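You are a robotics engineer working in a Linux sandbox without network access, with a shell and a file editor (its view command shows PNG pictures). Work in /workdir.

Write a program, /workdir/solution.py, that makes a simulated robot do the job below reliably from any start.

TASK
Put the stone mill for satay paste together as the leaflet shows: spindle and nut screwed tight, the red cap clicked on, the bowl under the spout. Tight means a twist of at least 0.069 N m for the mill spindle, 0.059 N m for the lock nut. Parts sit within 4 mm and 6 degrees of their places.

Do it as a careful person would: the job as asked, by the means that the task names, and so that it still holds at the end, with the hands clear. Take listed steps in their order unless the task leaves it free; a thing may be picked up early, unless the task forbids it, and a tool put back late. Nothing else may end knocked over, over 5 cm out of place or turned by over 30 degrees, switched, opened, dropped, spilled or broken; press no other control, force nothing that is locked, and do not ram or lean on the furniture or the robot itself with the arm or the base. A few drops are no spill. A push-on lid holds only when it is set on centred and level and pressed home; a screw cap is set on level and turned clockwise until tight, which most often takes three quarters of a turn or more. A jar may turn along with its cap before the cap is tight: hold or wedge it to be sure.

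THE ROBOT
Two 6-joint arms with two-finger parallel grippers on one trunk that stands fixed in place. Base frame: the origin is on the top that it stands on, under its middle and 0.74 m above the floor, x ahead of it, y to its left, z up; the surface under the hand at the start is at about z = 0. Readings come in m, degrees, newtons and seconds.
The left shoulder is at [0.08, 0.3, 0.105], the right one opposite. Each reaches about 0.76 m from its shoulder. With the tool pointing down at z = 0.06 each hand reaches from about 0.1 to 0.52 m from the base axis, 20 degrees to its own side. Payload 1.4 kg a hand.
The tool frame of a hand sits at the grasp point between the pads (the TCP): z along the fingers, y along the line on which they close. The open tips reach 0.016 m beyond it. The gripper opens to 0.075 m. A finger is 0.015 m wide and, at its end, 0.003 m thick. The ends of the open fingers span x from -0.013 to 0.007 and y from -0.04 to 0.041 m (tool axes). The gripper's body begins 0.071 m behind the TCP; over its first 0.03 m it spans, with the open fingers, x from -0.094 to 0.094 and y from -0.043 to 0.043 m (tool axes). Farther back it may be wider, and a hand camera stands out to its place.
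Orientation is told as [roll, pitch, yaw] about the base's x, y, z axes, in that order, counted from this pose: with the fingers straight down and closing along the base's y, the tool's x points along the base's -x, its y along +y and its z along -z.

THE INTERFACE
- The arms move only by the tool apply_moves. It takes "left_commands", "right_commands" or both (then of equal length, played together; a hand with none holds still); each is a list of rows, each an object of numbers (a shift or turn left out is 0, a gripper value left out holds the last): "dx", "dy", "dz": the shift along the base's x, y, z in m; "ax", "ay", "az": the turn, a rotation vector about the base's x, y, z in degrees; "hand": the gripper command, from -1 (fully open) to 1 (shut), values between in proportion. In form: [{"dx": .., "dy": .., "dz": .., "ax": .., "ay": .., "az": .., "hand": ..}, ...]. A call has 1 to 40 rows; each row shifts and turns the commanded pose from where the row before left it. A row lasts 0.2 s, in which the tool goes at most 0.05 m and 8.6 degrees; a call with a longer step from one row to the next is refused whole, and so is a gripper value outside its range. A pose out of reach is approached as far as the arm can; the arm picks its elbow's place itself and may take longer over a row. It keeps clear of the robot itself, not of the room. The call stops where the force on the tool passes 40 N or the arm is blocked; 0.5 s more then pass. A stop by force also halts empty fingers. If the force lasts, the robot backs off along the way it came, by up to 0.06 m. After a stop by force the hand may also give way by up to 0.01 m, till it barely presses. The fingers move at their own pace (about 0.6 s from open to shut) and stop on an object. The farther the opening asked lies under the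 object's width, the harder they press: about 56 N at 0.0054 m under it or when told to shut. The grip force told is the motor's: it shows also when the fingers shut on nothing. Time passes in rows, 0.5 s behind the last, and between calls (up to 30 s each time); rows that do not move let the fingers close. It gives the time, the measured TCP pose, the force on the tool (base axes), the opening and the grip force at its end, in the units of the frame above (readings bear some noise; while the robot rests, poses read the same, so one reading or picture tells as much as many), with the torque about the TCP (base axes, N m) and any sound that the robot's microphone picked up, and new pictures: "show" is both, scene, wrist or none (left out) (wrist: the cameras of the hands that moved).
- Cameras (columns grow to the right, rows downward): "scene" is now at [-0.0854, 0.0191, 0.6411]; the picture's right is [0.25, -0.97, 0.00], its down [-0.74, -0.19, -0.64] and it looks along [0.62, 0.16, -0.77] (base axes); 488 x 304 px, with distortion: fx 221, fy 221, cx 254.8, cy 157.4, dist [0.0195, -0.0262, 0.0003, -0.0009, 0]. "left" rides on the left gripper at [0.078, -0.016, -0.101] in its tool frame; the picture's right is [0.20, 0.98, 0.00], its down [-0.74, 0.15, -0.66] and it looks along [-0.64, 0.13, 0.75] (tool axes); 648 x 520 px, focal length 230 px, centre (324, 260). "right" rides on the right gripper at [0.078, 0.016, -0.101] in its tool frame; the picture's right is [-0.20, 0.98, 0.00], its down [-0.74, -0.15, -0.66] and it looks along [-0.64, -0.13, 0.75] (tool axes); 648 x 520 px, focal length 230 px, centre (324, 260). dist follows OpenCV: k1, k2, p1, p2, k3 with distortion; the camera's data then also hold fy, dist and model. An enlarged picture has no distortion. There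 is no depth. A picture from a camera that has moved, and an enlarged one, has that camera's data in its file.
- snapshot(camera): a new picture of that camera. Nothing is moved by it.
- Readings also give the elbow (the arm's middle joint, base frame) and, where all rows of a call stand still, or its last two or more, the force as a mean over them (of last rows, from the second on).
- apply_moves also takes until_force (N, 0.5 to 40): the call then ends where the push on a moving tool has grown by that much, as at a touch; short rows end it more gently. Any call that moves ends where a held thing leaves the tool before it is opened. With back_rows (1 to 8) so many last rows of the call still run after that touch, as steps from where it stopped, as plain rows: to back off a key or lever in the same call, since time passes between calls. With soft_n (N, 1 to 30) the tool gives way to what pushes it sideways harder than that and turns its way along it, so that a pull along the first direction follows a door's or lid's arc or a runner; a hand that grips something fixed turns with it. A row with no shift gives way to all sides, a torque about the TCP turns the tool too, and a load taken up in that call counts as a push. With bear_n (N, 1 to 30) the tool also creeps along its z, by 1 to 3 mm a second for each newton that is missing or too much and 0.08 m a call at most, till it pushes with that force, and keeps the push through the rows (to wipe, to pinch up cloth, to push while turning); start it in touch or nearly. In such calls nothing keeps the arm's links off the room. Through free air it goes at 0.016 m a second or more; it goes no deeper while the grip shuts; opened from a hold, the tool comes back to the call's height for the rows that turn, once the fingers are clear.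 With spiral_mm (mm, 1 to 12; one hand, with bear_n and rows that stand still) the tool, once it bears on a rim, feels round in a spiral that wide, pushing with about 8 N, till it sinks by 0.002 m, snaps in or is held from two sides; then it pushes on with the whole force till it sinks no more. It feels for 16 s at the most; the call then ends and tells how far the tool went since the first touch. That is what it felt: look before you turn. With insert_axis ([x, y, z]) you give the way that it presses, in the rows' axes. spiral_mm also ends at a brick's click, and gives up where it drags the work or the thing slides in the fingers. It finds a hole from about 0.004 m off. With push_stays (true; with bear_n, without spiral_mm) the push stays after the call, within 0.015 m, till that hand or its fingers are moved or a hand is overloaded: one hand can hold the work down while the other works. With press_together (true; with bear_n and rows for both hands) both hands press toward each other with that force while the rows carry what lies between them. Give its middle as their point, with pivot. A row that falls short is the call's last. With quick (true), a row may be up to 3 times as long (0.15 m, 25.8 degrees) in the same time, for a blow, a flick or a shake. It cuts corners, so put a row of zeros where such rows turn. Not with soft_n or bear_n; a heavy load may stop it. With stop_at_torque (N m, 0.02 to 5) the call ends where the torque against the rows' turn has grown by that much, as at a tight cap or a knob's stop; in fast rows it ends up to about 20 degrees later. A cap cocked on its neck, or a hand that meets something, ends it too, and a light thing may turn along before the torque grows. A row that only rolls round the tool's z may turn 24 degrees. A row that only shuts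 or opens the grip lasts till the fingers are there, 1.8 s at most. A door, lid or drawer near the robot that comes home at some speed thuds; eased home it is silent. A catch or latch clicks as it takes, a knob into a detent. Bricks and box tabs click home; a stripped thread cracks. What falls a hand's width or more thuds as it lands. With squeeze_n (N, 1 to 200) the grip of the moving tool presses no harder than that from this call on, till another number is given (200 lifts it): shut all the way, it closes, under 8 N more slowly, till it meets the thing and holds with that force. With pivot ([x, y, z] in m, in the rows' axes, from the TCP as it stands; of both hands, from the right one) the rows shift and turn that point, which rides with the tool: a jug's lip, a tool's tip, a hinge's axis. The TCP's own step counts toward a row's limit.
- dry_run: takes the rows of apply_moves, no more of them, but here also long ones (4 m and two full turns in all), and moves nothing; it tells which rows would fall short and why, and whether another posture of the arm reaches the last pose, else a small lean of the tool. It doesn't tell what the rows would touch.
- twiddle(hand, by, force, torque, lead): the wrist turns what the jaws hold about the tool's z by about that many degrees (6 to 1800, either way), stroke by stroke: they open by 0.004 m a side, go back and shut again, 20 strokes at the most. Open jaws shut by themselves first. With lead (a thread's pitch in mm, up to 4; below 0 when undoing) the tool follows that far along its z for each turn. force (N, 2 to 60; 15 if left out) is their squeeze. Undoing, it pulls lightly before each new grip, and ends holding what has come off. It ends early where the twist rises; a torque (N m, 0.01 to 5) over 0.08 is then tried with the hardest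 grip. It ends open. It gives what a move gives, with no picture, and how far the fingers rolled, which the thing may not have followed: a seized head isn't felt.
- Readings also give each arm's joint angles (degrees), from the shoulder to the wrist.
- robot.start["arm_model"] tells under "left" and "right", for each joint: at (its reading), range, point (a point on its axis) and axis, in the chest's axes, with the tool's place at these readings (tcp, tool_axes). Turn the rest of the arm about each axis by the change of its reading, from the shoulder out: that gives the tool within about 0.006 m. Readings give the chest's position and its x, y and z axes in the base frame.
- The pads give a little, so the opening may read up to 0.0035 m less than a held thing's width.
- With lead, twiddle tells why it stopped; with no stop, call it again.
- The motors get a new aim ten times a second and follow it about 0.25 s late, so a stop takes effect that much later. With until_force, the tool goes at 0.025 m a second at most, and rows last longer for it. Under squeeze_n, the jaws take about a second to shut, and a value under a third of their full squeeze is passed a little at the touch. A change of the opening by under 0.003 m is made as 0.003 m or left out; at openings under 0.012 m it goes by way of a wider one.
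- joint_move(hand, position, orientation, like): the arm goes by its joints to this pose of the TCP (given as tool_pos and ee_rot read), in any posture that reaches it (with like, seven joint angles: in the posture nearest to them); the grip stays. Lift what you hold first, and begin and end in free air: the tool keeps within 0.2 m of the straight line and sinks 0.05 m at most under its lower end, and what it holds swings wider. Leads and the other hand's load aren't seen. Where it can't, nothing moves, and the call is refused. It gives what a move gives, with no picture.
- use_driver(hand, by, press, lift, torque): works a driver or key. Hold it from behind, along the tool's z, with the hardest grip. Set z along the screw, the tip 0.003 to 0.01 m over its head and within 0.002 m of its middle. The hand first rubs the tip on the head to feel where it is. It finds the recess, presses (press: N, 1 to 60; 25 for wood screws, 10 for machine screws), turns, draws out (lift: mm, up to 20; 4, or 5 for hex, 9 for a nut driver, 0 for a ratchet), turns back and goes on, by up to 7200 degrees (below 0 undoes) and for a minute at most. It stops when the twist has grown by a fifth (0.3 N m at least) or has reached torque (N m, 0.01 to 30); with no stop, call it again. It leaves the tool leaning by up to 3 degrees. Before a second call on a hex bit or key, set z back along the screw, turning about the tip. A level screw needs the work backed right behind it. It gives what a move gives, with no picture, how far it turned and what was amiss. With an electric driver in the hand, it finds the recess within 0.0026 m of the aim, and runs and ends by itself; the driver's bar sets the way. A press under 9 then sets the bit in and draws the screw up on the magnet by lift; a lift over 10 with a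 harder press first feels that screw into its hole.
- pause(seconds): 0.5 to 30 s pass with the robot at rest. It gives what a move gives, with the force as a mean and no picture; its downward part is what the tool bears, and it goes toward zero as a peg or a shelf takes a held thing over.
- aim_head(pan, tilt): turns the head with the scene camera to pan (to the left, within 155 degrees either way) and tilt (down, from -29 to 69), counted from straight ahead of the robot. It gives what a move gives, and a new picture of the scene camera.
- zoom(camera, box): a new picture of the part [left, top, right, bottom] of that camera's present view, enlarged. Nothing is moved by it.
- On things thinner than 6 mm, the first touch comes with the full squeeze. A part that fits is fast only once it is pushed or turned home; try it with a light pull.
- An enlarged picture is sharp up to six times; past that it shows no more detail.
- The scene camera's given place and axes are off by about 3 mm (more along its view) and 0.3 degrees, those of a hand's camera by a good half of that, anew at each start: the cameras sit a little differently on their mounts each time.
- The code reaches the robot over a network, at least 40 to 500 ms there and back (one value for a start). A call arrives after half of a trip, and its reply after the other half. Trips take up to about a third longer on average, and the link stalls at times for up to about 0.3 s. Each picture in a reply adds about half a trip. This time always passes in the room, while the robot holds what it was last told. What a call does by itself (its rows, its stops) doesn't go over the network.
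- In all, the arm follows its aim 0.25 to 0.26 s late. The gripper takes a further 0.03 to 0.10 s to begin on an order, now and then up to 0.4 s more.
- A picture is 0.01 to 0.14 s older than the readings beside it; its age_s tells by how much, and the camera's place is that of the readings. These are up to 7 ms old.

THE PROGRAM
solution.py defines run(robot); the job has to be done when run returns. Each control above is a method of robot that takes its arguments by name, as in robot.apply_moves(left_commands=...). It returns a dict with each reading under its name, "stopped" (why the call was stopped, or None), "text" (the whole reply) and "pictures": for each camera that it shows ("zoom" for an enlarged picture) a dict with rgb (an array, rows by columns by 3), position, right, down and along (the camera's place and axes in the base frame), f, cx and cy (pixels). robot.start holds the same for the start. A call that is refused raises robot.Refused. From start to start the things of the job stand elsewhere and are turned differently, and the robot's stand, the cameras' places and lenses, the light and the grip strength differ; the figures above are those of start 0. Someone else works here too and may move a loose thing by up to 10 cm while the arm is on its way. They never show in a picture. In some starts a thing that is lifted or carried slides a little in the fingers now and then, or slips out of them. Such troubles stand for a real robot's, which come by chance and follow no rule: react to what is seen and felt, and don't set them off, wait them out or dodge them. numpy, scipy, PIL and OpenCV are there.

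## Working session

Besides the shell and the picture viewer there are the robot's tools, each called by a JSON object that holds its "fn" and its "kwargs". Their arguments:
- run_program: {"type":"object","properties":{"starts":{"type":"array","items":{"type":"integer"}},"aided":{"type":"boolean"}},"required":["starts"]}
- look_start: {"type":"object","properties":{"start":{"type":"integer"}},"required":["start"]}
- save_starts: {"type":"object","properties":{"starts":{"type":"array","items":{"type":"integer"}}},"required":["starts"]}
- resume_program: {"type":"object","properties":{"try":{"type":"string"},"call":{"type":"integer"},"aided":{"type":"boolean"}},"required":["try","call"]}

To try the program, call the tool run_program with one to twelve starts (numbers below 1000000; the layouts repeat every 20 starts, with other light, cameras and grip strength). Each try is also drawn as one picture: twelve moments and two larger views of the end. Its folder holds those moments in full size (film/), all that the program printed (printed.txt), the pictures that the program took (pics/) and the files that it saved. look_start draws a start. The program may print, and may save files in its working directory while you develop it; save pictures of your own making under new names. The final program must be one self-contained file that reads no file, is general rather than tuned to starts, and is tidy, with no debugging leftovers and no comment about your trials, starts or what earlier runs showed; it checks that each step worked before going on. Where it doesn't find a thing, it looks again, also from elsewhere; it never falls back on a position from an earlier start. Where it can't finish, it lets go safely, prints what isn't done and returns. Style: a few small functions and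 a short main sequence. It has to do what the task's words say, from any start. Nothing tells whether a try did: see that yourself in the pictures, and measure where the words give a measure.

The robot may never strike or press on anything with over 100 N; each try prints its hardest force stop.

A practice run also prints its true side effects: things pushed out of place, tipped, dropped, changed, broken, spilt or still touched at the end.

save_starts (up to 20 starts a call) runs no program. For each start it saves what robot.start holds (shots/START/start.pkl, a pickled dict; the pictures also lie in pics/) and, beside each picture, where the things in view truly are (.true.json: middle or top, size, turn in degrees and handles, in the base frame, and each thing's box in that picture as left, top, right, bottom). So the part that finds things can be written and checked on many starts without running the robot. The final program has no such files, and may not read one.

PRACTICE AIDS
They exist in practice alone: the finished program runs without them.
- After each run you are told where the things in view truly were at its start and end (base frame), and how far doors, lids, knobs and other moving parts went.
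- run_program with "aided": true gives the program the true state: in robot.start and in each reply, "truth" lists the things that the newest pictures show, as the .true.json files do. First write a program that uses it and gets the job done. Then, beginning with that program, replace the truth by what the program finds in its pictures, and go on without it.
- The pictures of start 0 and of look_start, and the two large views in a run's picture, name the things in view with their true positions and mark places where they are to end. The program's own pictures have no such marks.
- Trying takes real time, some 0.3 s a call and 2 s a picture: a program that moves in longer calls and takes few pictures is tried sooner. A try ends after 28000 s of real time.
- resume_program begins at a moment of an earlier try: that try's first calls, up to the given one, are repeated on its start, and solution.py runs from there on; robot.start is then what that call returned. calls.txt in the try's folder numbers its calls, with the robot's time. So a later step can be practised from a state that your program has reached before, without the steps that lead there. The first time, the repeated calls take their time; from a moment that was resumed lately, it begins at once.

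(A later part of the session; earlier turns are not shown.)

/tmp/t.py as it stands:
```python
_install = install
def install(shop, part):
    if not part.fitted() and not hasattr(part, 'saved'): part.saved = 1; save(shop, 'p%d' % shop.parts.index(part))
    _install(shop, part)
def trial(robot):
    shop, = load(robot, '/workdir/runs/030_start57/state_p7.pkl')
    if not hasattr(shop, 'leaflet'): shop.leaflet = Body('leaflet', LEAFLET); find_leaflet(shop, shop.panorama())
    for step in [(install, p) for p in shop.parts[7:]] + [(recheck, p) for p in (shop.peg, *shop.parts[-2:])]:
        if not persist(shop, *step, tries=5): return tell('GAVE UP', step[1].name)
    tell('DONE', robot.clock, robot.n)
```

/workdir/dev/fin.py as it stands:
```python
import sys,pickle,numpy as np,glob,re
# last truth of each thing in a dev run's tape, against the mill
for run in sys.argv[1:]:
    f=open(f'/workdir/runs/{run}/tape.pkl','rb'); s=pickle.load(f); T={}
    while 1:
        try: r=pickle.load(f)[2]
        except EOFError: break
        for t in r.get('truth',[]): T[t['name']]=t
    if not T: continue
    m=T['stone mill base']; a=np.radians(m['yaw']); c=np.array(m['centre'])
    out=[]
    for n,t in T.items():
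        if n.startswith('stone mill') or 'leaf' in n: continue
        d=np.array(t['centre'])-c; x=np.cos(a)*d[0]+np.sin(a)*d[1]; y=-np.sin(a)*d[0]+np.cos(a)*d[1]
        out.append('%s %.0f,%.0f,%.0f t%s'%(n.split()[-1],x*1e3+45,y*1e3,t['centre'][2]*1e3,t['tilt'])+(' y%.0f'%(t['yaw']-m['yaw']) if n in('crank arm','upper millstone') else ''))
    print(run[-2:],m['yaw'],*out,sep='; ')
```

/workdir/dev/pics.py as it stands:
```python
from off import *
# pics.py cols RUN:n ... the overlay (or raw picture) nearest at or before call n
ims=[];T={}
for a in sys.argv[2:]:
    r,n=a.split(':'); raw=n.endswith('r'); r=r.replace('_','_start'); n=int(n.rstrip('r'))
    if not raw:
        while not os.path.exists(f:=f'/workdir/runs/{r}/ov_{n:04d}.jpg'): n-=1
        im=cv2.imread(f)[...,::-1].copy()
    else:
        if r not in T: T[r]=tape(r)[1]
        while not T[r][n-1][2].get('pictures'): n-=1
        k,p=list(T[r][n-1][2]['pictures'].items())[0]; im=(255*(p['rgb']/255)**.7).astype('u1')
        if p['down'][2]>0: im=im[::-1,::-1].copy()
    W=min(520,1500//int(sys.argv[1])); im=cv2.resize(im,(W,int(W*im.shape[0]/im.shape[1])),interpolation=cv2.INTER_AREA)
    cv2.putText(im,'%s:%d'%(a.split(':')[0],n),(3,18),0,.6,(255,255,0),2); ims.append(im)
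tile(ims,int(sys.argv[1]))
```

```bash
cd /workdir; cat sm.sh lg.sh from.sh; cat dev/hooks.py dev/t7.py; ls runs | tail -14; df -h /workdir | tail -1
```

```text
#!/bin/sh
# sm.sh RUN [FROM TO]: events
awk -v a=${2:-0} -v b=${3:-99999} '$1>=a && $1<=b' /workdir/runs/$1/log.txt | grep "PLAN\|STUCK\|SWING\|TIGHTEN\|heard\|^[0-9]* [0-9]*s [a-z ]*: \|LOOK\|MATCH [lr]\|left the tool\|blocked\|DONE" | sed 's/\([0-9]\.[0-9][0-9]\)[0-9]*/\1/g; s/  */ /g; s/ [0-9]*s / /; s/ mv .*\(heard\|stopped\)/ \1/; s/\[[^]]*\] seat//; s/; the comm.*//' | cut -c1-100 | tr '\n' ';'; echo
#!/bin/sh
# lg.sh RUN FROM TO : short log between call numbers
awk -v a=$2 -v b=$3 '$1>=a && $1<=b' /workdir/runs/$1/log.txt | grep -v "see .* \(board\|mill\) 0.[5-9]" | sed 's/\([0-9]\.[0-9][0-9]\)[0-9]*/\1/g; s/  */ /g; s/Mz [-0-9.]* //' | cut -c1-${4:-150}
#!/bin/sh
# from.sh RUN PART : build a trial that goes on from a saved part
sed "s/RUN/$1/; s/FROM/$2/g" dev/t4.py > /tmp/t.py && ./build.sh /tmp/t.py && grep "SAVED p$2 " runs/$1/log.txt


# ================= dev hooks
import pickle, time, os, traceback
np.set_printoptions(precision=2, suppress=True, linewidth=200)
class Logged:
    def __init__(self, robot):
        self._r, self.start, self.n, self.truth, self.clock, self.log = robot, robot.start, 0, {}, 0, open('log.txt', 'w')
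        self.obs = open('obs.pkl', 'wb'); self.tape = open('tape.pkl', 'wb'); pickle.dump(robot.start, self.tape)
        self.Refused = robot.Refused; self.keep(robot.start)
    def keep(self, r):
        for t in r.get('truth', []): self.truth[t['name']] = t
    def __getattr__(self, name):
        if name.startswith('_'): raise AttributeError(name)
        def call(**kw):
            r = getattr(self._r, name)(**kw); self.n += 1; self.keep(r); self.clock = r.get('clock', self.clock); self.last = r
            pickle.dump((name, kw, r), self.tape); self.tape.flush()
            if name == 'apply_moves':
                h = 'left' if 'left_commands' in kw else 'right'; rows = kw[h + '_commands']
                extra = [l for l in r['text'].split('\n') if not l.startswith(('clock', 'left_', 'right_', 'chest', 'head pan', 'left joints', 'right joints', 'truth', 'true'))]
                say('  mv', h[0], len(rows), np.array([sum(x.get(k, 0) for x in rows) for k in ('dx', 'dy', 'dz')]) * 1e3, {k: v for k, v in kw.items() if 'commands' not in k} or '',
                    'p', np.array(r[h + '_tool_pos']) * 1e3, 'F', r[h + '_contact_force'], 'Mz', r[h + '_moment'][2], 'o %.1f' % (r[h + '_opening'] * 1e3), r[h + '_gripper_force'], ' | '.join(extra)[:400])
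            return r
        return call
DEV = {}
def say(*a):
    R = DEV['robot']; print('%d %.0fs' % (R.n, R.clock), *a, file=R.log, flush=True)
def tell(*a):
    say(*a); print(*a)
_measure = Belief.measure
def measure_logged(self, view, body, screens=(), least=0.45):
    before = inv(view.camera.pose()) @ body.pose(); s = _measure(self, view, body, screens, least); T = body.pose()
    g = gap(before, inv(view.camera.pose()) @ T) / UNITS
    say('see', view.camera.name, 'f%.0f' % view.f, body.name, '%.2f' % s, g, 'MISS' if s < least else '')
    if not hasattr(view, 'im'): view.im = (255 * (view.rgb / 255) ** .7).astype('u1'); view.n = DEV['robot'].n
    for u in view.pixels(T, body.shape.points[view.outline(body.shape, T, screens)]):
        cv2.circle(view.im, tuple(int(x) for x in np.round(u * 16)), 13, (0, 255, 0) if s >= least else (255, 0, 255), -1, cv2.LINE_AA, 4)
    C = inv(view.camera.pose())
    if body.name not in ('mill', 'board', 'fingers'): pickle.dump((view.n, body.name, s, C @ T, [put(C, x).astype('f4') for x in screens], view.camera.pose()), DEV['robot'].obs); DEV['robot'].obs.flush()
    cv2.imwrite('ov_%04d.jpg' % view.n, (view.im if view.camera.name == 'scene' else view.im[::-1, ::-1])[..., ::-1])
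    return s
Belief.measure = measure_logged
def save(shop, tag, *extra):
    R = shop.robot; shop.robot = None; lenses = shop.lenses
    names = {k: v for k, v in globals().items() if isinstance(v, type)}
    def enc(o):
        return o
    import copyreg, io
    class P(pickle.Pickler):
        def persistent_id(self, o):
            if isinstance(o, type) and names.get(o.__name__) is o and o.__name__ in ('Shop', 'Arm', 'Body', 'Part', 'Belief', 'Shape', 'View', 'Seat'): return o.__name__
    P(open('state_%s.pkl' % tag, 'wb')).dump((R.n + DEV.get('n0', 0), shop, extra)); shop.robot = R
    say('SAVED', tag, 'call', R.n + DEV.get('n0', 0))
def load(robot, path):
    class U(pickle.Unpickler):
        def persistent_load(self, name): return globals()[name]
    n, shop, extra = U(open(path, 'rb')).load(); shop.robot = robot; DEV['n0'] = n
    for p, q in zip(shop.parts, kit(shop.mill)):
        for k, v in vars(q).items():
            if k == 'seat':
                for st in v.stages: st.host = {t.name: t for t in [shop.mill, *shop.parts]}[st.host.name]
            if k not in STATE: setattr(p, k, v)
        pass
    for a in shop.arms: a.heard = ''
    return (shop, *extra)
STATE = ('parent', 'local', 'fast', 'placed')
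NAMES = {'spindle': 'mill spindle', 'brass ring': 'brass bearing ring', 'upper stone': 'upper millstone', 'red cap': 'grip cap', 'bowl': 'small blue bowl'}
final_run = globals().get('run')
def run(robot):
    DEV['robot'] = robot = Logged(robot)
    try: trial(robot)
    except Exception: tell(traceback.format_exc()[-700:])
def truth(shop, part):
    t = shop.robot.truth.get(NAMES.get(part.name, part.name)); c = put(part.pose(), (.045 * (part.name == 'crank arm'), 0, part.height / 2))
    if t: say('TRUTH', part.name, t['centre'], t['yaw'], t['tilt'], 'belief', c * 1e3, 'out %.1f spin %.1f' % (part.seat.out(part) / MM, part.seat.spin(part) / DEG))
_install = install
def install(shop, part):
    if time.process_time() > 1300: raise SystemError('out of dev time')
    if not part.fitted() and not hasattr(part, 'saved'): part.saved = 1; save(shop, 'p%d' % shop.parts.index(part))
    _install(shop, part)
persist.__kwdefaults__['tries'] = 5
def trial(robot): final_run(robot); tell('END', robot.clock, robot.n, 'cpu %.0f' % time.process_time())
030_start77
031_start57
032_start50
032_start51
032_start52
032_start54
032_start56
032_start59
032_start66
032_start68
032_start82
032_start84
032_start93
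032_start97
/dev/vda        252G   40G   42G  49% /
```

```bash
cd /workdir; export OMP_NUM_THREADS=1 OPENBLAS_NUM_THREADS=1; python3 dev/fin.py $(ls runs | grep ^032)
```

```text
50; -90.0; ring 0,0,102 t0; millstone 0,-1,124 t0 y-3; arm 46,-0,182 t2 y0; peg 37,-1,146 t2; washer 1,0,163 t2; grip 92,-0,182 t2; bowl 121,-0,39 t0; spindle 0,0,135 t0; nut 0,0,172 t0; cap 92,-0,214 t2; hopper -36,1,150 t0
51; -90.0; ring 0,0,102 t0; millstone 0,0,124 t0 y1; arm 46,-2,182 t2 y-1; peg 37,-1,147 t3; washer 1,-1,163 t2; grip 91,-2,182 t2; hopper -36,0,150 t0; bowl 123,-1,39 t0; spindle 0,0,135 t0; nut 0,0,172 t0; cap 92,-3,214 t2
52; -90.0; ring 0,1,102 t0; millstone 0,0,124 t0 y1; arm 46,-1,182 t2 y0; peg 37,0,146 t2; washer 1,0,163 t2; grip 91,-1,182 t2; hopper -37,0,150 t0; bowl 121,-0,39 t0; nut 0,0,172 t0; cap 92,-1,214 t2; spindle 0,0,135 t0
54; -90.0; ring -0,1,102 t0; millstone -1,0,124 t0 y1; arm 45,0,182 t2 y0; peg 36,0,146 t2; washer -0,0,163 t2; grip 90,-0,182 t2; hopper -38,0,150 t0; bowl 121,1,39 t0; spindle -0,0,135 t0; nut -0,0,172 t0; cap 91,-0,214 t2
56; -90.0; ring 0,0,102 t0; millstone 0,0,124 t0 y0; arm 46,-1,182 t2 y0; washer 1,0,163 t2; grip 91,-1,182 t2; hopper -37,0,150 t0; bowl 122,-1,39 t0; spindle 0,0,135 t0; nut 0,0,172 t0; cap 92,-1,214 t2; peg 37,-1,146 t2
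59; -90.0; ring 0,1,102 t0; millstone 0,0,124 t0 y1; arm 46,-0,182 t2 y-1; peg 37,1,146 t2; washer 0,0,163 t2; grip 91,-2,182 t2; hopper -37,0,150 t0; bowl 120,-0,39 t0; spindle 0,0,135 t0; nut 0,0,172 t0; cap 92,-1,214 t2; extinguisher -485,-613,20 t0
66; -90.0; ring -1,0,102 t0; millstone -0,0,124 t0 y0; arm 46,-2,182 t2 y-1; peg 37,-1,146 t2; washer 1,0,163 t2; grip 90,-3,182 t2; hopper -37,0,150 t0; bowl 123,1,39 t0; spindle -0,0,135 t0; nut -0,0,172 t0; cap 92,-4,214 t2; extinguisher -484,-613,20 t0
68; -90.0; ring 0,1,102 t0; millstone 0,1,124 t0 y1; arm 47,1,182 t2 y0; peg 38,1,146 t2; washer 1,0,163 t2; grip 92,1,182 t2; hopper -37,0,150 t0; bowl 124,2,39 t0; spindle 0,0,135 t0; nut 0,0,172 t0; cap 92,1,214 t2
82; -90.0; ring -0,1,102 t0; millstone -1,0,124 t0 y-1; arm 46,-0,182 t2 y0; peg 37,0,146 t2; washer 1,0,163 t2; grip 92,1,182 t2; hopper -38,1,150 t0; bowl 123,-1,39 t0; spindle -0,0,135 t0; nut -0,0,172 t0; cap 92,-0,214 t2
84; -90.0; ring 0,0,102 t0; millstone 0,0,124 t0 y-4; arm 46,-1,182 t2 y0; peg 37,-1,147 t3; washer 1,0,163 t2; grip 91,-0,182 t2; hopper -37,2,150 t0; bowl 121,-0,39 t0; spindle 0,0,135 t0; nut 0,0,172 t0; cap 92,-0,214 t2
93; -90.0; ring 0,0,102 t0; millstone 0,0,124 t0 y0; arm 46,-1,182 t2 y-1; peg 37,-1,146 t2; washer 1,0,163 t2; grip 91,-1,182 t2; hopper -37,0,150 t0; bowl 121,-0,39 t0; spindle 0,0,135 t0; nut 0,0,172 t0; cap 92,-2,214 t2
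97; -90.0; ring -1,0,102 t0; millstone -1,-1,124 t0 y-1; arm 45,-1,182 t2 y0; peg 37,-1,146 t2; washer 1,0,163 t2; grip 90,-1,182 t2; hopper -37,0,150 t0; bowl 122,-0,39 t0; spindle 0,0,135 t0; nut 0,0,172 t0; cap 91,-1,214 t2
```

```bash
cd /workdir; for r in 032_start50 032_start84 032_start59; do echo == $r; ./sm.sh $r; done
```

```text
== 032_start50
42 LOOK spindle left 9 9 0.60 19;43 MATCH left spindle 0.75 29;47 PLAN spindle left cost 0.0 lean 30 ;107 TIGHTEN left 19 lean 50;256 LOOK brass ring right 9 9 0.91 18;257 MATCH right brass ring 0.93 28;261 PLAN brass ring left cost 2.9 lean 37 ;322 LOOK upper stone left 9 9 0.66 69;323 MATCH left upper stone 0.78 91;327 PLAN upper stone left cost 1.6 lean 37 ;394 LOOK crank arm right 9 9 0.74 65;395 MATCH right crank arm 0.76 79;409 PLAN crank arm left cost 7.9 lean 45 [ -62.94 30.61 143.11 24.06 -42.88 -115.26] REST;465 PLAN crank arm left cost 0.5 lean 53 ;521 LOOK drive peg left 9 9 0.61 11;522 MATCH left drive peg 0.58 14;526 PLAN drive peg left cost 1.1 lean 52 ;619 LOOK white washer left 10 10 0.92 12;620 MATCH left white washer 0.85 24;624 PLAN white washer left cost 2.4 lean 37 ;676 STUCK white washer 4.55;722 LOOK lock nut right 9 9 0.61 13;723 MATCH right lock nut 0.57 10;727 PLAN lock nut right cost 4.2 lean 68 ;745 lock nut: the fingers missed it;770 LOOK lock nut right 10 10 0.80 25;771 MATCH right lock nut 0.78 23;775 PLAN lock nut right cost 1.5 lean 37 ;830 TIGHTEN left 18 lean 70;1007 LOOK crank grip right 9 9 0.95 37;1008 MATCH right crank grip 0.95 40;1012 PLAN crank grip right cost 0.1 lean 45 ;1072 LOOK red cap left 10 10 0.82 12;1073 MATCH left red cap 0.73 15;1077 PLAN red cap right cost 2.0 lean 37 ;1131 heard: snap;1140 SWING crank arm right -6.26 0.0;1172 LOOK feed hopper left 9 9 0.86 41;1173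 MATCH left feed hopper 0.88 53;1177 PLAN feed hopper left cost 0.1 lean 37 ;1236 LOOK bowl right 9 9 0.69 54;1237 MATCH right bowl 0.82 72;1241 PLAN bowl right cost 0.8 lean 45 ;
== 032_start84
42 LOOK spindle left 9 9 0.67 24;43 MATCH left spindle 0.78 32;47 PLAN spindle left cost 0.0 lean 30 ;99 TIGHTEN left 19 lean 70;249 LOOK brass ring right 9 9 0.70 11;250 MATCH right brass ring 0.92 30;254 PLAN brass ring left cost 2.9 lean 37 ;319 LOOK upper stone left 9 9 0.75 84;320 MATCH left upper stone 0.76 83;324 PLAN upper stone left cost 3.9 lean 38 ;391 SWING upper stone left -69.69 0.0;416 LOOK crank arm right 8 8 0.84 80;417 MATCH right crank arm 0.88 87;421 PLAN crank arm left cost 1.7 lean 60 ;480 LOOK drive peg left 9 9 0.70 15;481 MATCH left drive peg 0.80 24;521 PLAN drive peg left cost 1.6 lean 68 [ 20.78 76.68 81.92 23.47 -0.38 -16.31] REST;576 PLAN drive peg right cost 2.0 lean 90 ;659 LOOK white washer left 9 9 0.93 14;660 MATCH left white washer 0.89 25;664 PLAN white washer left cost 2.3 lean 37 ;721 LOOK lock nut left 9 9 0.67 18;722 MATCH left lock nut 0.76 23;726 PLAN lock nut left cost 1.3 lean 37 ;771 STUCK lock nut 16.01;815 TIGHTEN left 17 lean 70;965 LOOK crank grip right 9 9 0.85 35;966 MATCH right crank grip 0.93 40;970 PLAN crank grip right cost 0.1 lean 45 ;1015 STUCK crank grip 28.14;1023 crank grip: the arm does not get there;1061 LOOK crank grip right 9 9 0.87 39;1062 MATCH right crank grip 0.90 42;1066 PLAN crank grip right cost 0.3 lean 38 ;1134 LOOK red cap right 10 10 0.77 12;1135 MATCH right red cap 0.75 12;1139 PLAN red cap right cost 3.1 lean 75 ;1192 STUCK red cap 8.22;1204 red cap: the arm does not get there;1242 LOOK red cap left 9 9 0.78 13;1243 MATCH left red cap 0.78 12;1247 PLAN red cap right cost 3.4 lean 82 ;1292 STUCK red cap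 7.38;1319 STUCK red cap 8.44;1344 STUCK red cap 11.13;1371 STUCK red cap 8.47;1405 STUCK red cap 6.97;1439 STUCK red cap 8.98;1452 red cap: the arm does not get there;1490 LOOK red cap left 10 10 0.81 18;1491 MATCH left red cap 0.75 14;1495 PLAN red cap right cost 4.0 lean 90 ;1541 heard: snap;1550 SWING crank arm right -3.61 0.0;1579 LOOK feed hopper left 9 9 0.89 50;1580 MATCH left feed hopper 0.91 57;1584 PLAN feed hopper left cost 0.1 lean 38 ;1650 LOOK bowl right 10 10 0.46 10;1651 MATCH right bowl 0.42 6;1669 LOOK bowl right 10 10 0.67 46;1670 MATCH right bowl 0.78 64;1674 PLAN bowl right cost 0.8 lean 45 ;
== 032_start59
42 LOOK spindle left 10 10 0.51 13;43 MATCH left spindle 0.72 26;47 PLAN spindle left cost 0.0 lean 22 ;103 TIGHTEN left 19 lean 40;232 LOOK brass ring left 10 10 0.89 22;233 MATCH left brass ring 0.89 32;237 PLAN brass ring left cost 3.1 lean 37 ;283 STUCK brass ring 65.73;331 LOOK upper stone left 10 10 0.70 69;332 MATCH left upper stone 0.76 77;336 PLAN upper stone left cost 1.0 lean 38 ;401 LOOK crank arm right 9 9 0.70 62;402 MATCH right crank arm 0.67 64;410 PLAN crank arm right cost 8.7 lean 53 ;418 crank arm: the arm met something;439 LOOK crank arm right 9 9 0.73 74;440 MATCH right crank arm 0.70 69;448 PLAN crank arm right cost 9.5 lean 45 ;509 SWING crank arm left -39.66 0.0;534 LOOK drive peg left 9 9 0.77 26;535 MATCH left drive peg 0.90 32;539 PLAN drive peg left cost 1.2 lean 52 ;623 LOOK white washer left 10 10 0.90 20;624 MATCH left white washer 0.86 31;628 PLAN white washer left cost 2.6 lean 30 ;685 LOOK lock nut right 10 10 0.63 15;686 MATCH right lock nut 0.76 21;690 PLAN lock nut left cost 1.6 lean 30 ;751 TIGHTEN left 17 lean 60;907 LOOK crank grip right 9 9 0.76 31;908 MATCH right crank grip 0.83 36;912 PLAN crank grip left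 cost 0.1 lean 45 ;968 STUCK crank grip 16.11;1000 STUCK crank grip 19.00;1030 STUCK crank grip 21.82;1062 STUCK crank grip 20.74;1092 STUCK crank grip 19.54;1116 STUCK crank grip 56.45;1143 STUCK crank grip 56.50;1169 STUCK crank grip 55.98;1171 crank grip: it does not go in;1209 LOOK crank grip right 9 9 0.74 30;1210 MATCH right crank grip 0.77 30;1214 PLAN crank grip right cost 0.1 lean 53 ;1276 LOOK red cap right 10 10 0.81 13;1277 MATCH right red cap 0.80 12;1281 PLAN red cap left cost 1.6 lean 45 ;1323 STUCK red cap 7.11;1356 heard: snap | stops so far: 1, the hardest at 40 N;1365 SWING crank arm left 1.89 0.0;1394 LOOK feed hopper left 12 12 0.76 36;1395 MATCH left feed hopper 0.84 47;1399 PLAN feed hopper left cost 0.2 lean 37 ;1452 LOOK bowl right 9 9 0.58 35;1453 MATCH right bowl 0.73 56;1457 PLAN bowl right cost 1.0 lean 45 ;
```

```bash
cd /workdir; for r in 032_start66 032_start51 032_start84 032_start50 032_start93; do echo == $r; grep -n "SWING\|heard: snap" runs/$r/log.txt | cut -c1-60 | tail -3;  grep "TRUTH \(crank arm\|upper stone\|red cap\)" runs/$r/log.txt | tail -9 | cut -c1-150; done
```

```text
== 032_start66
646:428 837s SWING upper stone right -80.28263075528378 0.0
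876:559 1030s SWING crank arm left -49.52480089157775 0.0
1804:1151 2106s   mv r 5 [-3.09 -1.35 -6.02]  p [ 409.5 -118
1135 2085s TRUTH red cap [0.406, -0.118, 0.226] -10.0 1 belief [ 404.15 -119.05  225.43] out 11.6 spin -49.8
1147 2096s TRUTH red cap [0.408, -0.117, 0.214] -10.0 1 belief [ 406.6  -117.9   213.47] out -0.0 spin -49.9
1160 2121s TRUTH upper stone [0.414, -0.025, 0.124] -90.0 0 belief [410.67 -26.59 123.5 ] out -0.3 spin -0.4
1160 2121s TRUTH crank arm [0.412, -0.071, 0.182] -91.0 2 belief [408.87 -72.65 181.73] out 0.6 spin -1.1
1160 2121s TRUTH red cap [0.411, -0.117, 0.214] -10.0 2 belief [ 407.83 -118.86  213.42] out -0.2 spin -49.7
1255 2253s TRUTH upper stone [0.414, -0.025, 0.124] -90.0 0 belief [410.68 -26.57 123.53] out -0.2 spin -0.4
1255 2253s TRUTH crank arm [0.412, -0.071, 0.182] -92.0 2 belief [408.52 -72.7  181.74] out 0.6 spin -1.2
1315 2348s TRUTH upper stone [0.414, -0.025, 0.124] -90.0 0 belief [410.26 -26.98 123.58] out -0.2 spin -0.1
1315 2348s TRUTH crank arm [0.412, -0.071, 0.182] -91.0 2 belief [408.17 -72.99 181.8 ] out 0.6 spin -1.1
== 032_start51
1454:927 1723s   mv r 5 [-2.99 -0.5  -5.94]  p [409.7 -68.9 
912 1703s TRUTH red cap [0.408, -0.067, 0.226] -92.0 4 belief [414.55 -66.01 224.93] out 10.8 spin -79.9
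923 1714s TRUTH red cap [0.41, -0.068, 0.215] -93.0 4 belief [416.35 -65.96 214.22] out 0.2 spin -80.4
936 1738s TRUTH upper stone [0.415, 0.025, 0.124] -89.0 0 belief [420.89  25.84 123.62] out -0.5 spin 0.1
936 1738s TRUTH crank arm [0.413, -0.021, 0.182] -91.0 2 belief [419.24 -20.03 182.08] out 0.3 spin -0.8
936 1738s TRUTH red cap [0.412, -0.067, 0.214] -93.0 2 belief [418.86 -65.99 213.89] out -0.3 spin -80.7
1017 1863s TRUTH upper stone [0.415, 0.025, 0.124] -89.0 0 belief [421.25  25.98 123.63] out -0.5 spin 0.5
1017 1863s TRUTH crank arm [0.413, -0.021, 0.182] -91.0 2 belief [419.39 -19.58 182.14] out 0.2 spin -1.0
1077 1956s TRUTH upper stone [0.415, 0.025, 0.124] -89.0 0 belief [421.12  26.17 123.68] out -0.5 spin 0.8
1077 1956s TRUTH crank arm [0.413, -0.021, 0.182] -91.0 2 belief [419.37 -19.54 182.17] out 0.3 spin -0.9
== 032_start84
579:391 716s SWING upper stone left -69.69070421756476 0.0
2386:1541 2328s   mv r 4 [-1.12  0.01 -5.86]  p [405.2 -80.8
2408:1550 2341s SWING crank arm right -3.612152932582688 0.0
1550 2341s TRUTH upper stone [0.414, 0.024, 0.124] -93.0 0 belief [410.15  24.53 123.42] out -0.5 spin -3.5
1550 2341s TRUTH crank arm [0.411, -0.022, 0.182] -94.0 2 belief [407.74 -21.85 181.62] out 0.3 spin -3.6
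1550 2341s TRUTH red cap [0.408, -0.068, 0.214] -146.0 2 belief [404.99 -67.76 213.42] out -0.1 spin -90.4
1577 2381s TRUTH upper stone [0.414, 0.024, 0.124] -93.0 0 belief [410.17  24.56 123.43] out -0.5 spin -3.4
1577 2381s TRUTH crank arm [0.414, -0.022, 0.182] -89.0 2 belief [410.25 -21.05 181.91] out -0.1 spin -0.1
1648 2475s TRUTH upper stone [0.414, 0.024, 0.124] -94.0 0 belief [410.14  24.49 123.5 ] out -0.4 spin -3.3
1648 2475s TRUTH crank arm [0.413, -0.022, 0.182] -90.0 2 belief [410.44 -21.75 181.66] out 0.3 spin 0.5
1731 2592s TRUTH upper stone [0.414, 0.024, 0.124] -94.0 0 belief [410.16  24.48 123.51] out -0.4 spin -2.7
1731 2592s TRUTH crank arm [0.413, -0.022, 0.182] -90.0 2 belief [410.42 -21.83 181.7 ] out 0.3 spin 0.5
== 032_start50
1726:1131 1775s   mv r 5 [-2.62 -1.12 -5.98]  p [401.8 -68.6
1747:1140 1788s SWING crank arm right -6.267458203312771 0.0
1140 1788s TRUTH upper stone [0.413, 0.025, 0.124] -93.0 0 belief [409.99  24.85 123.6 ] out -0.3 spin -2.9
1140 1788s TRUTH crank arm [0.408, -0.021, 0.182] -97.0 2 belief [405.38 -20.87 181.66] out 0.5 spin -6.3
1140 1788s TRUTH red cap [0.403, -0.066, 0.214] 72.0 2 belief [400.51 -66.82 213.14] out -0.2 spin -0.2
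1170 1830s TRUTH upper stone [0.413, 0.025, 0.124] -92.0 0 belief [410.07  24.86 123.62] out -0.3 spin -2.6
1170 1830s TRUTH crank arm [0.414, -0.021, 0.182] -90.0 2 belief [410.89 -21.75 181.55] out 0.5 spin 0.9
1234 1911s TRUTH upper stone [0.413, 0.025, 0.124] -93.0 0 belief [409.83  24.89 123.68] out -0.3 spin -2.4
1234 1911s TRUTH crank arm [0.414, -0.021, 0.182] -90.0 2 belief [410.54 -21.51 181.65] out 0.5 spin 0.7
1294 1990s TRUTH upper stone [0.413, 0.025, 0.124] -93.0 0 belief [409.57  24.82 123.73] out -0.3 spin -1.8
1294 1990s TRUTH crank arm [0.414, -0.021, 0.182] -90.0 2 belief [410.31 -21.36 181.79] out 0.4 spin 0.6
== 032_start93
719:470 790s SWING crank arm left -69.28090291034559 0.0
1700:1083 1683s   mv r 5 [-2.78 -0.47 -5.96]  p [409.2 -68.4
1721:1092 1695s SWING crank arm right -3.5464919003438395 0.
1092 1695s TRUTH upper stone [0.414, 0.025, 0.124] -90.0 0 belief [415.43  24.78 123.53] out -0.4 spin -0.5
1092 1695s TRUTH crank arm [0.411, -0.021, 0.182] -94.0 2 belief [412.67 -21.01 181.81] out 0.4 spin -3.5
1092 1695s TRUTH red cap [0.408, -0.067, 0.214] -26.0 2 belief [409.82 -67.09 213.48] out -0.2 spin 130.0
1121 1735s TRUTH upper stone [0.414, 0.025, 0.124] -90.0 0 belief [415.45  24.8  123.55] out -0.4 spin -0.3
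1121 1735s TRUTH crank arm [0.413, -0.021, 0.182] -91.0 2 belief [414.69 -21.05 181.89] out 0.3 spin -0.8
1182 1810s TRUTH upper stone [0.414, 0.025, 0.124] -90.0 0 belief [415.76  24.67 123.61] out -0.4 spin -0.3
1182 1810s TRUTH crank arm [0.413, -0.021, 0.182] -91.0 2 belief [414.8  -21.2  181.87] out 0.3 spin -0.8
1244 1890s TRUTH upper stone [0.414, 0.025, 0.124] -90.0 0 belief [415.8   24.7  123.64] out -0.4 spin 0.6
1244 1890s TRUTH crank arm [0.413, -0.021, 0.182] -91.0 2 belief [414.9  -21.03 181.92] out 0.4 spin -0.7
```

```bash
cd /workdir; ./lg.sh 032_start59 935 1002 170 | grep -v "^[0-9]* [0-9]*s mv" | cut -d' ' -f1,3- | head -90
```

```text
941 see left f619 crank grip 0.92 [-0.57 0.52 0.41 0.82 1.04 -0. ] 
941 see scene f1119 mill 0.00 [0. 0. 0. 0. 0. 0.] MISS
941 see left f619 crank arm 0.76 [-0.13 0.67 -1.95 0.21 -0.23 -0.16] 
941 see scene f1119 crank arm 0.74 [-0.01 0.1 -0. 0.02 -0.01 -0.04] 
941 see scene f1119 crank grip 0.78 [ 0.37 -0.64 -0.47 -0.03 -0.02 -0.01] 
947 see left f700 crank grip 0.86 [-0.09 0.1 -0.03 0.37 0.37 -0.01] 
947 see scene f1119 mill 0.00 [0. 0. 0. 0. 0. 0.] MISS
947 see left f700 crank arm 0.66 [-0. 0.15 -0.35 0.07 -0. -0.01] 
947 see scene f1119 crank arm 0.70 [-0. 0.02 -0.01 0.03 -0.02 0.03] 
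947 see scene f1119 crank grip 0.89 [ 0.01 -0.14 -0.09 -0.1 -0.09 -0. ] 
948 down [ 0.15 0.11 0.46 -0.08 0.31 0.11]
949 down [-0.21 -0.45 -0.12 0.03 0.01 0.09]
952 see left f700 crank grip 0.87 [-0.03 0.06 -0.01 0.12 0.15 -0.01] 
952 see scene f1119 mill 0.00 [ 0. 0. 0. 0. -0. -0.] MISS
952 see left f700 crank arm 0.81 [ 0.1 -0.33 0.36 0.05 0.06 0.02] 
952 see scene f1119 crank arm 0.72 [ 0. 0.02 -0.01 0.01 -0.01 0.01] 
952 see scene f1119 crank grip 0.81 [-0.11 -0.01 -0.05 -0.06 -0.07 -0.01] 
953 down [ 0.12 1.01 0.03 -0.05 0.17 -0.04]
954 down [ 0.34 0.1 0.83 0.02 -0.03 0.02]
954 TRUTH crank grip [0.40, 0.03, 0.24] -59.0 2 belief [403.11 32.3 240.09] out 58.2 spin 110.0
955 feed 56.24 1.05 [-0.28 1.39 0. -0.02 -0.02 -0.03]
956 feed 54.67 2.49 [-0.65 -0.23 0. -0.1 -0.08 -0.13]
957 feed 50.56 1.39 [ 0.28 -0.17 0. -0.1 -0.08 -0.03]
958 feed 46.67 0.51 [ 0.09 -0.67 0. -0.02 -0.02 -0.03]
959 feed 43.74 0.56 [ 0.64 0.4 0. -0.09 0.09 0.32]
960 feed 40.58 0.40 [-0.83 -0.39 0. 0.08 0.2 0.22]
961 feed 37.85 0.66 [ 0.14 -0.39 0. -0.14 0.14 -0.05]
962 feed 26.01 0.84 [-0.23 -0.05 0. -0.03 -0.18 -0.28]
963 feed 16.81 3.66 [-0.04 -0.82 0. -0.09 -0.25 0.12]
964 feed 15.51 12.53 [ 1.32 -1.27 0. -1.3 -0.97 0.1 ]
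965 feed 14.65 14.71 [ 1.82 -1.23 0. -0.91 -0.5 0.04]
968 see left f700 crank grip 0.81 [-0.05 0.09 0.01 -0.03 -0.04 -0. ] 
968 see left f700 crank arm 0.70 [ 0.22 0.1 -0.36 0.16 -0.18 0.23] 
968 see scene f1119 crank arm 0.64 [0.13 0.06 0.01 0. 0.03 0.47] 
968 see scene f1119 crank grip 0.81 [-0.22 0.07 -0.04 0.01 -0.03 -0.02] 
968 TRUTH crank grip [0.40, 0.03, 0.19] -59.0 3 belief [404.34 33.15 198.16] out 16.1 spin 109.3
968 STUCK crank grip 16.11
974 see left f700 crank grip 0.87 [ 0.04 -0.03 -0.04 0.33 0.28 -0.01] 
974 see scene f1119 mill 0.00 [ 0. 0. 0. -0. -0. -0.] MISS
974 see left f700 crank arm 0.74 [-0.02 -0.29 0.5 0.03 0.21 -0.75] 
974 see scene f1119 crank arm 0.71 [-0.09 0.08 -0.02 0.02 -0.04 0.37] 
974 see scene f1119 crank grip 0.86 [ 0.01 -0.08 -0.02 -0.06 -0.05 0. ] 
978 see left f700 crank grip 0.89 [-0.01 0.04 -0.01 0.08 0.07 -0.01] 
978 see scene f1119 mill 0.00 [-0. -0. 0. -0. 0. -0.] MISS
978 see left f700 crank arm 0.74 [ 0.11 -0.13 0.03 0.01 -0.03 -0.04] 
978 see scene f1119 crank arm 0.69 [-0.03 -0.04 0.01 -0.05 0.02 0.07] 
978 see scene f1119 crank grip 0.86 [-0.05 0.02 0. -0.09 -0.08 -0. ] 
979 down [-0.07 -0.25 -0.25 -0.04 0.28 0.04]
980 down [-1.84 -0.02 -1.39 -0.04 0.18 0.03]
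983 see left f700 crank grip 0.87 [ 0.01 -0. 0.01 0.03 0.03 -0.01] 
983 see scene f1119 mill 0.00 [ 0. 0. 0. -0. -0. -0.] MISS
983 see left f700 crank arm 0.83 [-0.07 0. 0.04 -0.01 -0.02 -0.02] 
983 see scene f1119 crank arm 0.70 [-0.02 -0.01 0. -0.02 0.02 0.03] 
983 see scene f1119 crank grip 0.86 [ 0.04 -0.23 -0.11 -0.03 -0.04 0.01] 
984 down [ 1.89 -0.73 3.75 0.08 0.21 -0.03]
985 down [-0.2 0.71 0.82 0.09 0.11 -0.05]
985 TRUTH crank grip [0.40, 0.03, 0.24] -59.0 2 belief [403.93 32.28 240.52] out 58.6 spin 110.0
986 feed 56.80 1.22 [-0.72 -0.51 0. 0.15 -0.03 -0.11]
987 feed 53.14 0.56 [ 0.61 0.51 0. -0.09 -0.03 0.04]
988 feed 49.85 0.27 [-0.27 0.21 0. -0.05 -0.09 0.02]
989 feed 47.74 1.18 [-0.2 0.14 0. -0.05 -0.09 0.02]
990 feed 44.33 0.77 [ 0.05 0.39 0. -0.05 -0.09 0.02]
991 feed 40.26 -0.30 [ 0.03 -0.32 0. 0.11 0.03 0.01]
992 feed 38.73 1.17 [-0.2 0.18 0. 0.03 -0.03 0.01]
993 feed 35.63 1.07 [ 0.03 -0.06 0. 0.03 -0.03 0.01]
994 feed 23.49 0.93 [ 0.77 0.17 0. -0.13 -0.14 0.12]
995 feed 19.05 8.54 [ 0.85 -0.67 0. -0.65 -0.45 0.16]
996 feed 18.66 11.20 [ 0.78 -1.04 0. -0.74 -0.51 -0.04]
997 feed 18.28 13.87 [ 0.44 -1.15 0. -0.57 -0.39 0.05]
1000 see left f700 crank grip 0.83 [-0.03 0.04 0.07 -0.31 -0.27 -0. ] 
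1000 see left f700 crank arm 0.75 [ 0.14 -0.24 0.24 0.15 -0.09 0.15] 
1000 see scene f1119 crank arm 0.63 [ 0.08 0.15 0.02 -0.04 0.05 0.27] 
1000 see scene f1119 crank grip 0.77 [-0.11 -0.09 -0.1 0. -0.03 -0.01] 
1000 TRUTH crank grip [0.40, 0.03, 0.20] -58.0 3 belief [403.87 32.68 201.02] out 19.0 spin 109.7
1000 STUCK crank grip 19.00
```

```bash
cd /workdir; ./lg.sh 032_start84 1139 1345 150 | grep -v "^[0-9]* [0-9]*s mv" | grep -v "see \|down" | cut -d' ' -f1,3- | head -70; ./lg.sh 032_start84 1495 1545 150 | grep -v "^[0-9]* [0-9]*s mv" | grep -v "see \|down" | cut -d' ' -f1,3- 
```

```text
1139 PLAN red cap right cost 3.1 lean 75 [55.03 72.36 81.5 23.64 16.22 60.81] seat
1182 TRUTH red cap [0.39, -0.06, 0.22] -126.0 6 belief [395.08 -64.94 225.39] out 11.3 spin -80.0
1183 feed 11.79 3.71 [-1.47 -1.7 -0. 1.43 0.23 -0.44]
1184 feed 10.66 5.53 [-2.08 -2.86 -0. 0.89 0.34 -1.31]
1185 feed 8.92 6.27 [-3.36 -3.85 -0. 0.35 -0.06 -1.87]
1186 feed 9.00 8.53 [-2.76 -4.35 -0. 0.06 -0.09 -2.06]
1187 feed 8.62 10.32 [-3.09 -4.46 -0. 0.03 -0.08 -2.07]
1188 feed 7.83 11.80 [-1.93 -4.17 -0. -0.07 0.62 -1.8 ]
1189 feed 7.98 14.26 [-1.69 -4.65 -0. -0.07 0.72 -1.68]
1192 TRUTH red cap [0.39, -0.06, 0.22] -128.0 6 belief [395.68 -62.7 222.26] out 8.2 spin -81.3
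1192 STUCK red cap 8.22
1204 red cap: the arm does not get there
1240 MATCH scene feed hopper 0.91 55
1240 FOUND feed hopper 0.91 55 [400.65 251.76 38.62] tilt 1 None
1240 MATCH scene red cap 0.86 18
1240 FOUND red cap 0.86 18 [155.1 -17.04 4.54] tilt 81 None
1240 MATCH scene bowl 0.73 61
1240 FOUND bowl 0.73 61 [ 445.68 -321.73 26.45] tilt 1 None
1242 LOOK red cap left 9 9 0.78 13
1243 MATCH left red cap 0.78 12
1243 FOUND red cap 0.78 12 [155.26 -18.76 7.72] tilt 102 None
1245 TRUTH red cap [0.15, -0.01, 0.00] 73.0 102 belief [155.23 -17.1 9.06] out -194.5 spin -174.3
1247 PLAN red cap right cost 3.4 lean 82 [ 68.24 78.22 79.59 18.6 20.78 -107.36] seat
1283 TRUTH red cap [0.39, -0.06, 0.22] 103.0 2 belief [391.96 -64.77 224.41] out 10.4 spin 160.3
1284 feed 8.92 1.54 [ 0.85 1.39 -0. -0.22 -0.07 0.4 ]
1285 feed 8.74 4.29 [-0.34 0.17 -0. -0.36 -0.59 -0.09]
1286 feed 7.90 6.40 [ 0.47 0.09 -0. -0.41 0.03 0.04]
1287 feed 6.84 8.25 [ 0.34 -0.18 -0. -0.85 -0.11 0.22]
1288 feed 6.70 11.05 [ 0.55 0.41 -0. -0.68 -0.25 0.3 ]
1289 feed 6.45 13.71 [ 0.19 -0. 0. -0.44 -0.49 -0.26]
1292 TRUTH red cap [0.39, -0.06, 0.22] 103.0 2 belief [391.83 -65.59 221.37] out 7.4 spin 158.5
1292 STUCK red cap 7.38
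1310 TRUTH red cap [0.39, -0.06, 0.22] 105.0 3 belief [396.01 -67.54 225.42] out 11.5 spin 159.7
1311 feed 10.80 2.32 [-0.23 -0.33 0. -0.57 -0.07 0.06]
1312 feed 9.91 4.39 [-0.14 0.74 -0. -0.6 -0.51 0.14]
1313 feed 9.64 7.04 [ 0.6 0.54 -0. -0.56 0.04 -0.09]
1314 feed 8.70 9.06 [ 0.34 0.43 -0. -0.54 0.07 0.09]
1315 feed 8.04 11.33 [ 0.18 -0.12 -0. -0.52 -0.53 -0.14]
1316 feed 7.20 13.46 [ 0.17 -0.23 -0. -0.45 -0.33 -0.04]
1319 TRUTH red cap [0.39, -0.06, 0.22] 105.0 2 belief [396.08 -66.88 222.36] out 8.4 spin 158.5
1319 STUCK red cap 8.44
1336 TRUTH red cap [0.40, -0.06, 0.22] 107.0 2 belief [399.11 -68.26 225.83] out 11.7 spin 160.1
1337 feed 11.09 2.24 [-0.34 0.45 -0.02 -0.34 -0.34 -0.3 ]
1338 feed 10.65 4.77 [ 0.58 -0.26 -0.02 -0.63 -0.67 -0.08]
1339 feed 10.59 7.56 [-0.15 0.46 -0.02 -0.73 0.07 -0.28]
1340 feed 10.30 10.19 [ 0.36 -0.03 -0.02 -0.79 -0.5 -0.16]
1341 feed 10.03 12.85 [-0.83 0.12 -0.02 -0.47 -0.47 -0.15]
1344 TRUTH red cap [0.4, -0.07, 0.22] 106.0 2 belief [398.66 -69.29 224.84] out 11.1 spin 159.5
1344 STUCK red cap 11.13
1495 PLAN red cap right cost 4.0 lean 90 [55.49 73.84 80.06 25.42 14.92 63.19] seat
1527 TRUTH red cap [0.40, -0.06, 0.22] -144.0 3 belief [406.22 -67.36 224.21] out 10.4 spin -90.1
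1528 feed 5.39 -2.02 [-0.83 1.32 0. 0.11 -0.49 -0.06]
1529 feed 5.18 0.73 [ 0.18 0.16 0. -0. 0.09 0.15]
1530 feed 2.36 0.90 [0.47 0.19 0. 0.01 0.11 0.15]
1531 feed 1.38 2.87 [ 0.51 -0.09 0. -0.1 0.56 0.15]
1532 feed 0.86 5.25 [-0.92 0.54 -0. -0.35 1.28 -0.24]
1533 feed 0.26 7.61 [-0.59 -0.31 0. -0.21 0.94 -0.14]
1534 feed 0.12 10.38 [-0.65 -0.02 0. -0.26 0.51 -0.15]
1535 feed -0.20 13.08 [-0.98 0.03 0. 0.05 0.17 -0.16]
1538 TRUTH red cap [0.41, -0.06, 0.21] -144.0 3 belief [406.72 -68.62 213.86] out 0.5 spin -90.4
1539 press 0.33 [ -2.85 2.53 -18.78] None [-0.88 -0.37 0.33 -0.25 1.13 0. ]
1540 press -0.50 [ -3.98 2.51 -23.81] None [-1.36 -0.38 -0.5 -0.4 1.61 0.01]
1541 press -1.64 [ -5.4 2.62 -28.57] snap [-1.63 -0.24 -1.64 -0.34 1.18 0. ]
```

```bash
cd /workdir; ./lg.sh 032_start84 1168 1205 190 | cut -d' ' -f1,3- | grep -v feed | head -70; python3 dev/pics.py cols 032_84:1181 032_84:1180 032_84:1282 032_84:1281 032_84:1526 032_84:1525; ls runs/032_start84/ov_11[78]* runs/032_start84/ov_12[78]*
```

```text
1168 mv r 3 [-1. 0.22 2.47] p [399.2 -77.7 242.2] F [1.3, -0.4, -0.1] o 16.9 36.8 
1169 mv r 3 [-0.37 0.01 0.55] p [399.1 -77.6 241.7] F [1.3, -0.9, 0.2] o 16.9 36.0 
1170 mv r 3 [-0.31 -0.05 0.85] p [398.2 -78.3 242.1] F [-1.0, -0.1, -0.6] o 16.9 36.6 
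1171 mv r 3 [0.23 0.37 0.62] p [398.2 -78.3 242.1] F [-0.7, 0.5, -0.5] o 16.9 36.6 
1172 mv r 3 [0.19 0.31 0.51] p [398.4 -78.2 242.6] F [-0.2, -0.1, -0.8] o 16.9 36.5 
1173 see right f230 mill 0.00 [ 0. -0. 0. -0. 0. -0.] MISS
1173 see right f230 board 0.00 [ 0. -0. 0. -0. 0. 0.] MISS
1175 see right f700 red cap 0.63 [-0.12 0.56 -0.18 2.23 0.41 0. ] 
1175 see right f700 crank arm 0.81 [ 0.02 0.02 0.17 -0.01 -0.01 -0.01] 
1175 see scene f1177 crank arm 0.81 [ 0.01 -0.01 -0.01 -0.01 -0. 0. ] 
1175 see scene f1177 red cap 0.86 [ 0.01 -0.27 0.3 0.41 0.07 -0. ] 
1176 mv r 1 [-0.08 0.08 -2.26] p [396.2 -77. 244.3] F [-3.8, -0.1, -1.1] o 16.9 36.4 
1176 down [-4.11 2.22 1.11 -0.39 0.98 -0.63]
1177 mv r 1 [ 2.11 -1.11 -6.46] p [396.5 -77.4 244.1] F [-2.1, -0.3, -0.2] o 16.9 36.7 right hand out of reach, approached as far as the arm can: row 1 (row 1: joint 5 at its end (1 is
1177 down [-6.4 2.07 0.51 -0.43 0.94 -0.53]
1178 see right f230 mill 0.00 [-0. -0. 0. -0. -0. 0.] MISS
1178 see right f230 board 0.00 [ 0. 0. 0. 0. -0. 0.] MISS
1180 see right f700 red cap 0.58 [-0. 0.13 -0.06 0.81 0.19 0. ] 
1180 see right f700 crank arm 0.80 [-0.01 0.08 0.05 0. -0.01 -0. ] 
1180 see scene f1177 crank arm 0.83 [ 0.01 -0.01 -0.01 -0. -0. 0. ] 
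1180 see scene f1177 red cap 0.89 [-0. 0.11 0.18 0.31 0.05 -0. ] 
1181 mv r 1 [ 1.65 -0.78 -8.98] p [396.9 -77.2 243.1] F [0.5, 0.1, 1.2] o 16.9 36.5 right hand out of reach, approached as far as the arm can: row 1 (row 1: joint 5 at its end (1 is at
1181 down [-8.16 1.69 0.69 -0.41 1.92 -0.46]
1182 mv r 1 [ 1.23 -0.96 -10.48] p [400. -76.4 234.2] F [5.0, -0.9, 0.4] o 16.9 36.1 right hand out of reach, approached as far as the arm can: row 1 (row 1: joint 5 at its end (1 is a
1182 down [-1.71 -1.95 1.31 -0.07 1.61 0.46]
1182 TRUTH red cap [0.39, -0.06, 0.22] -126.0 6 belief [395.08 -64.94 225.39] out 11.3 spin -80.0
1183 mv r 2 [-1.88 -1.76 -3.28] p [399. -76.4 234.7] F [2.4, -0.7, -0.6] o 16.9 35.9 right hand out of reach, approached as far as the arm can: row 2 (row 2: joint 5 at its end (1 is a
1184 mv r 2 [-0.88 -1.77 -3.29] p [398.2 -75.7 233.3] F [2.6, -0.4, -0.6] o 16.9 36.3 
1185 mv r 2 [-0.08 -2.44 -3.02] p [398.6 -75.1 231.1] F [2.4, -0.5, 1.2] o 16.9 36.1 right hand out of reach, approached as far as the arm can: row 2 (row 2: joint 5 at its end (1 is a
1186 mv r 2 [-0.49 -2.99 -2.55] p [397.6 -74.8 230.9] F [2.0, 0.1, -0.5] o 16.9 36.5 right hand out of reach, approached as far as the arm can: row 2 (row 2: joint 5 at its end (1 is a
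1187 mv r 2 [ 0.51 -3.29 -2.27] p [397.9 -74.7 230.5] F [1.3, 0.1, 0.8] o 16.9 36.2 right hand out of reach, approached as far as the arm can: row 2 (row 2: joint 5 at its end (1 is at
1188 mv r 2 [ 0.2 -3.38 -2.25] p [396.8 -74.9 229.8] F [0.5, 0.0, 0.1] o 16.9 36.3 right hand out of reach, approached as far as the arm can: row 2 (row 2: joint 5 at its end (1 is at 
1189 mv r 2 [ 1.3 -3.15 -2.35] p [396.6 -74.4 230. ] F [0.1, -0.3, 0.3] o 16.9 36.3 right hand out of reach, approached as far as the arm can: row 2 (row 2: joint 5 at its end (1 is at
1190 see right f230 mill 0.00 [ 0. -0. -0. -0. 0. -0.] MISS
1190 see right f230 board 0.00 [ 0. 0. 0. 0. -0. -0.] MISS
1192 see right f700 red cap 0.54 [-0.07 0.14 -0.01 -0.14 -0.04 0. ] 
1192 see right f700 crank arm 0.79 [-0.01 -0.14 -0.1 0.04 -0.04 -0.66] 
1192 see scene f1177 crank arm 0.83 [ 0.07 0.03 0.05 -0.02 0.12 0.28] 
1192 see scene f1177 red cap 0.91 [-0.03 0.64 0.1 0.72 0.11 -0. ] 
1192 TRUTH red cap [0.39, -0.06, 0.22] -128.0 6 belief [395.68 -62.7 222.26] out 8.2 spin -81.3
1192 STUCK red cap 8.22
1193 mv r 10 [-279.76 -44.48 87.62] p [ 115.2 -117.3 317.9] F [0.8, 0.6, -1.2] o 16.9 35.8 
1194 mv r 9 [ -0.08 2.7 -82.71] p [ 116. -114.2 236.3] F [0.5, -0.5, 0.7] o 16.9 35.9 
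1195 see right f230 mill 0.00 [ 0. 0. 0. 0. -0. -0.] MISS
1197 see right f367 red cap 0.78 [-0.03 -0.04 0.11 0.58 0.15 0. ] 
1197 see right f367 crank arm 0.00 [ 0. 0. 0. -0. -0. 0.] MISS
1197 see scene f572 crank arm 0.82 [ 0.01 -0. 0.08 0.08 0.18 0.25] 
1197 see scene f572 red cap 0.63 [ 1.95 0.93 -0.52 -0.45 0.02 -0.13] 
1198 mv r 26 [282.2 37.11 5.75] p [327.5 -85. 238. ] F [-3.4, -0.3, -1.1] o 16.9 35.8 right hand out of reach, approached as far as the arm can: row 19 (row 19: joint 5 at its end (1 i
1199 mv r 7 [56.74 6.58 4.91] p [350.9 -80.5 241.3] F [1.2, -0.5, 0.2] o 16.9 36.0 right hand out of reach, approached as far as the arm can: row 3 (row 3: joint 5 at its end (1 is at 
1200 mv r 5 [33.34 2.58 1.54] p [361.5 -78.5 240.4] F [-2.1, -0.5, -0.5] o 16.9 36.1 right hand out of reach, approached as far as the arm can: row 2 (row 2: joint 5 at its end (1 is a
1201 mv r 4 [22.39 1.02 1.42] p [374.2 -76.2 242.5] F [4.5, -1.0, 1.3] o 16.9 36.1 right hand out of reach, approached as far as the arm can: row 2 (row 2: joint 5 at its end (1 is at 
1202 mv r 4 [15.74 -0.34 -1.46] p [379.8 -74.4 241.4] F [-0.4, -0.1, -0.8] o 16.9 35.8 right hand out of reach, approached as far as the arm can: row 2 (row 2: joint 5 at its end (1 is
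1203 mv r 4 [12.98 -1.37 -1.62] p [385.7 -73.4 239.9] F [-1.3, -0.2, -0.3] o 16.9 35.8 right hand out of reach, approached as far as the arm can: row 2 (row 2: joint 5 at its end (1 is
1204 mv r 3 [ 8.33 -1.61 -1.27] p [390. -72.3 240. ] F [-5.1, 0.6, -2.2] o 16.9 35.8 right hand out of reach, approached as far as the arm can: row 1 (row 1: joint 5 at its end (1 is a
1204 red cap: the arm does not get there
1205 mv r 15 [-401.95 -85.35 -178.97] p [ 120.5 -129.2 118.5] F [-1.1, -0.6, -1.5] o 16.9 35.6 right hand out of reach, approached as far as the arm can: row 11 (row 11: the arm would 
runs/032_start84/ov_1173.jpg
runs/032_start84/ov_1175.jpg
runs/032_start84/ov_1178.jpg
runs/032_start84/ov_1180.jpg
runs/032_start84/ov_1274.jpg
runs/032_start84/ov_1276.jpg
runs/032_start84/ov_1279.jpg
runs/032_start84/ov_1281.jpgTraceback (most recent call last):
  File "/workdir/dev/pics.py", line 14, in <module>
    W=min(520,1500//int(sys.argv[1])); im=cv2.resize(im,(W,int(W*im.shape[0]/im.shape[1])),interpolation=cv2.INTER_AREA)
                    ~~~^^^^^^^^^^^^^
ValueError: invalid literal for int() with base 10: 'cols'
```

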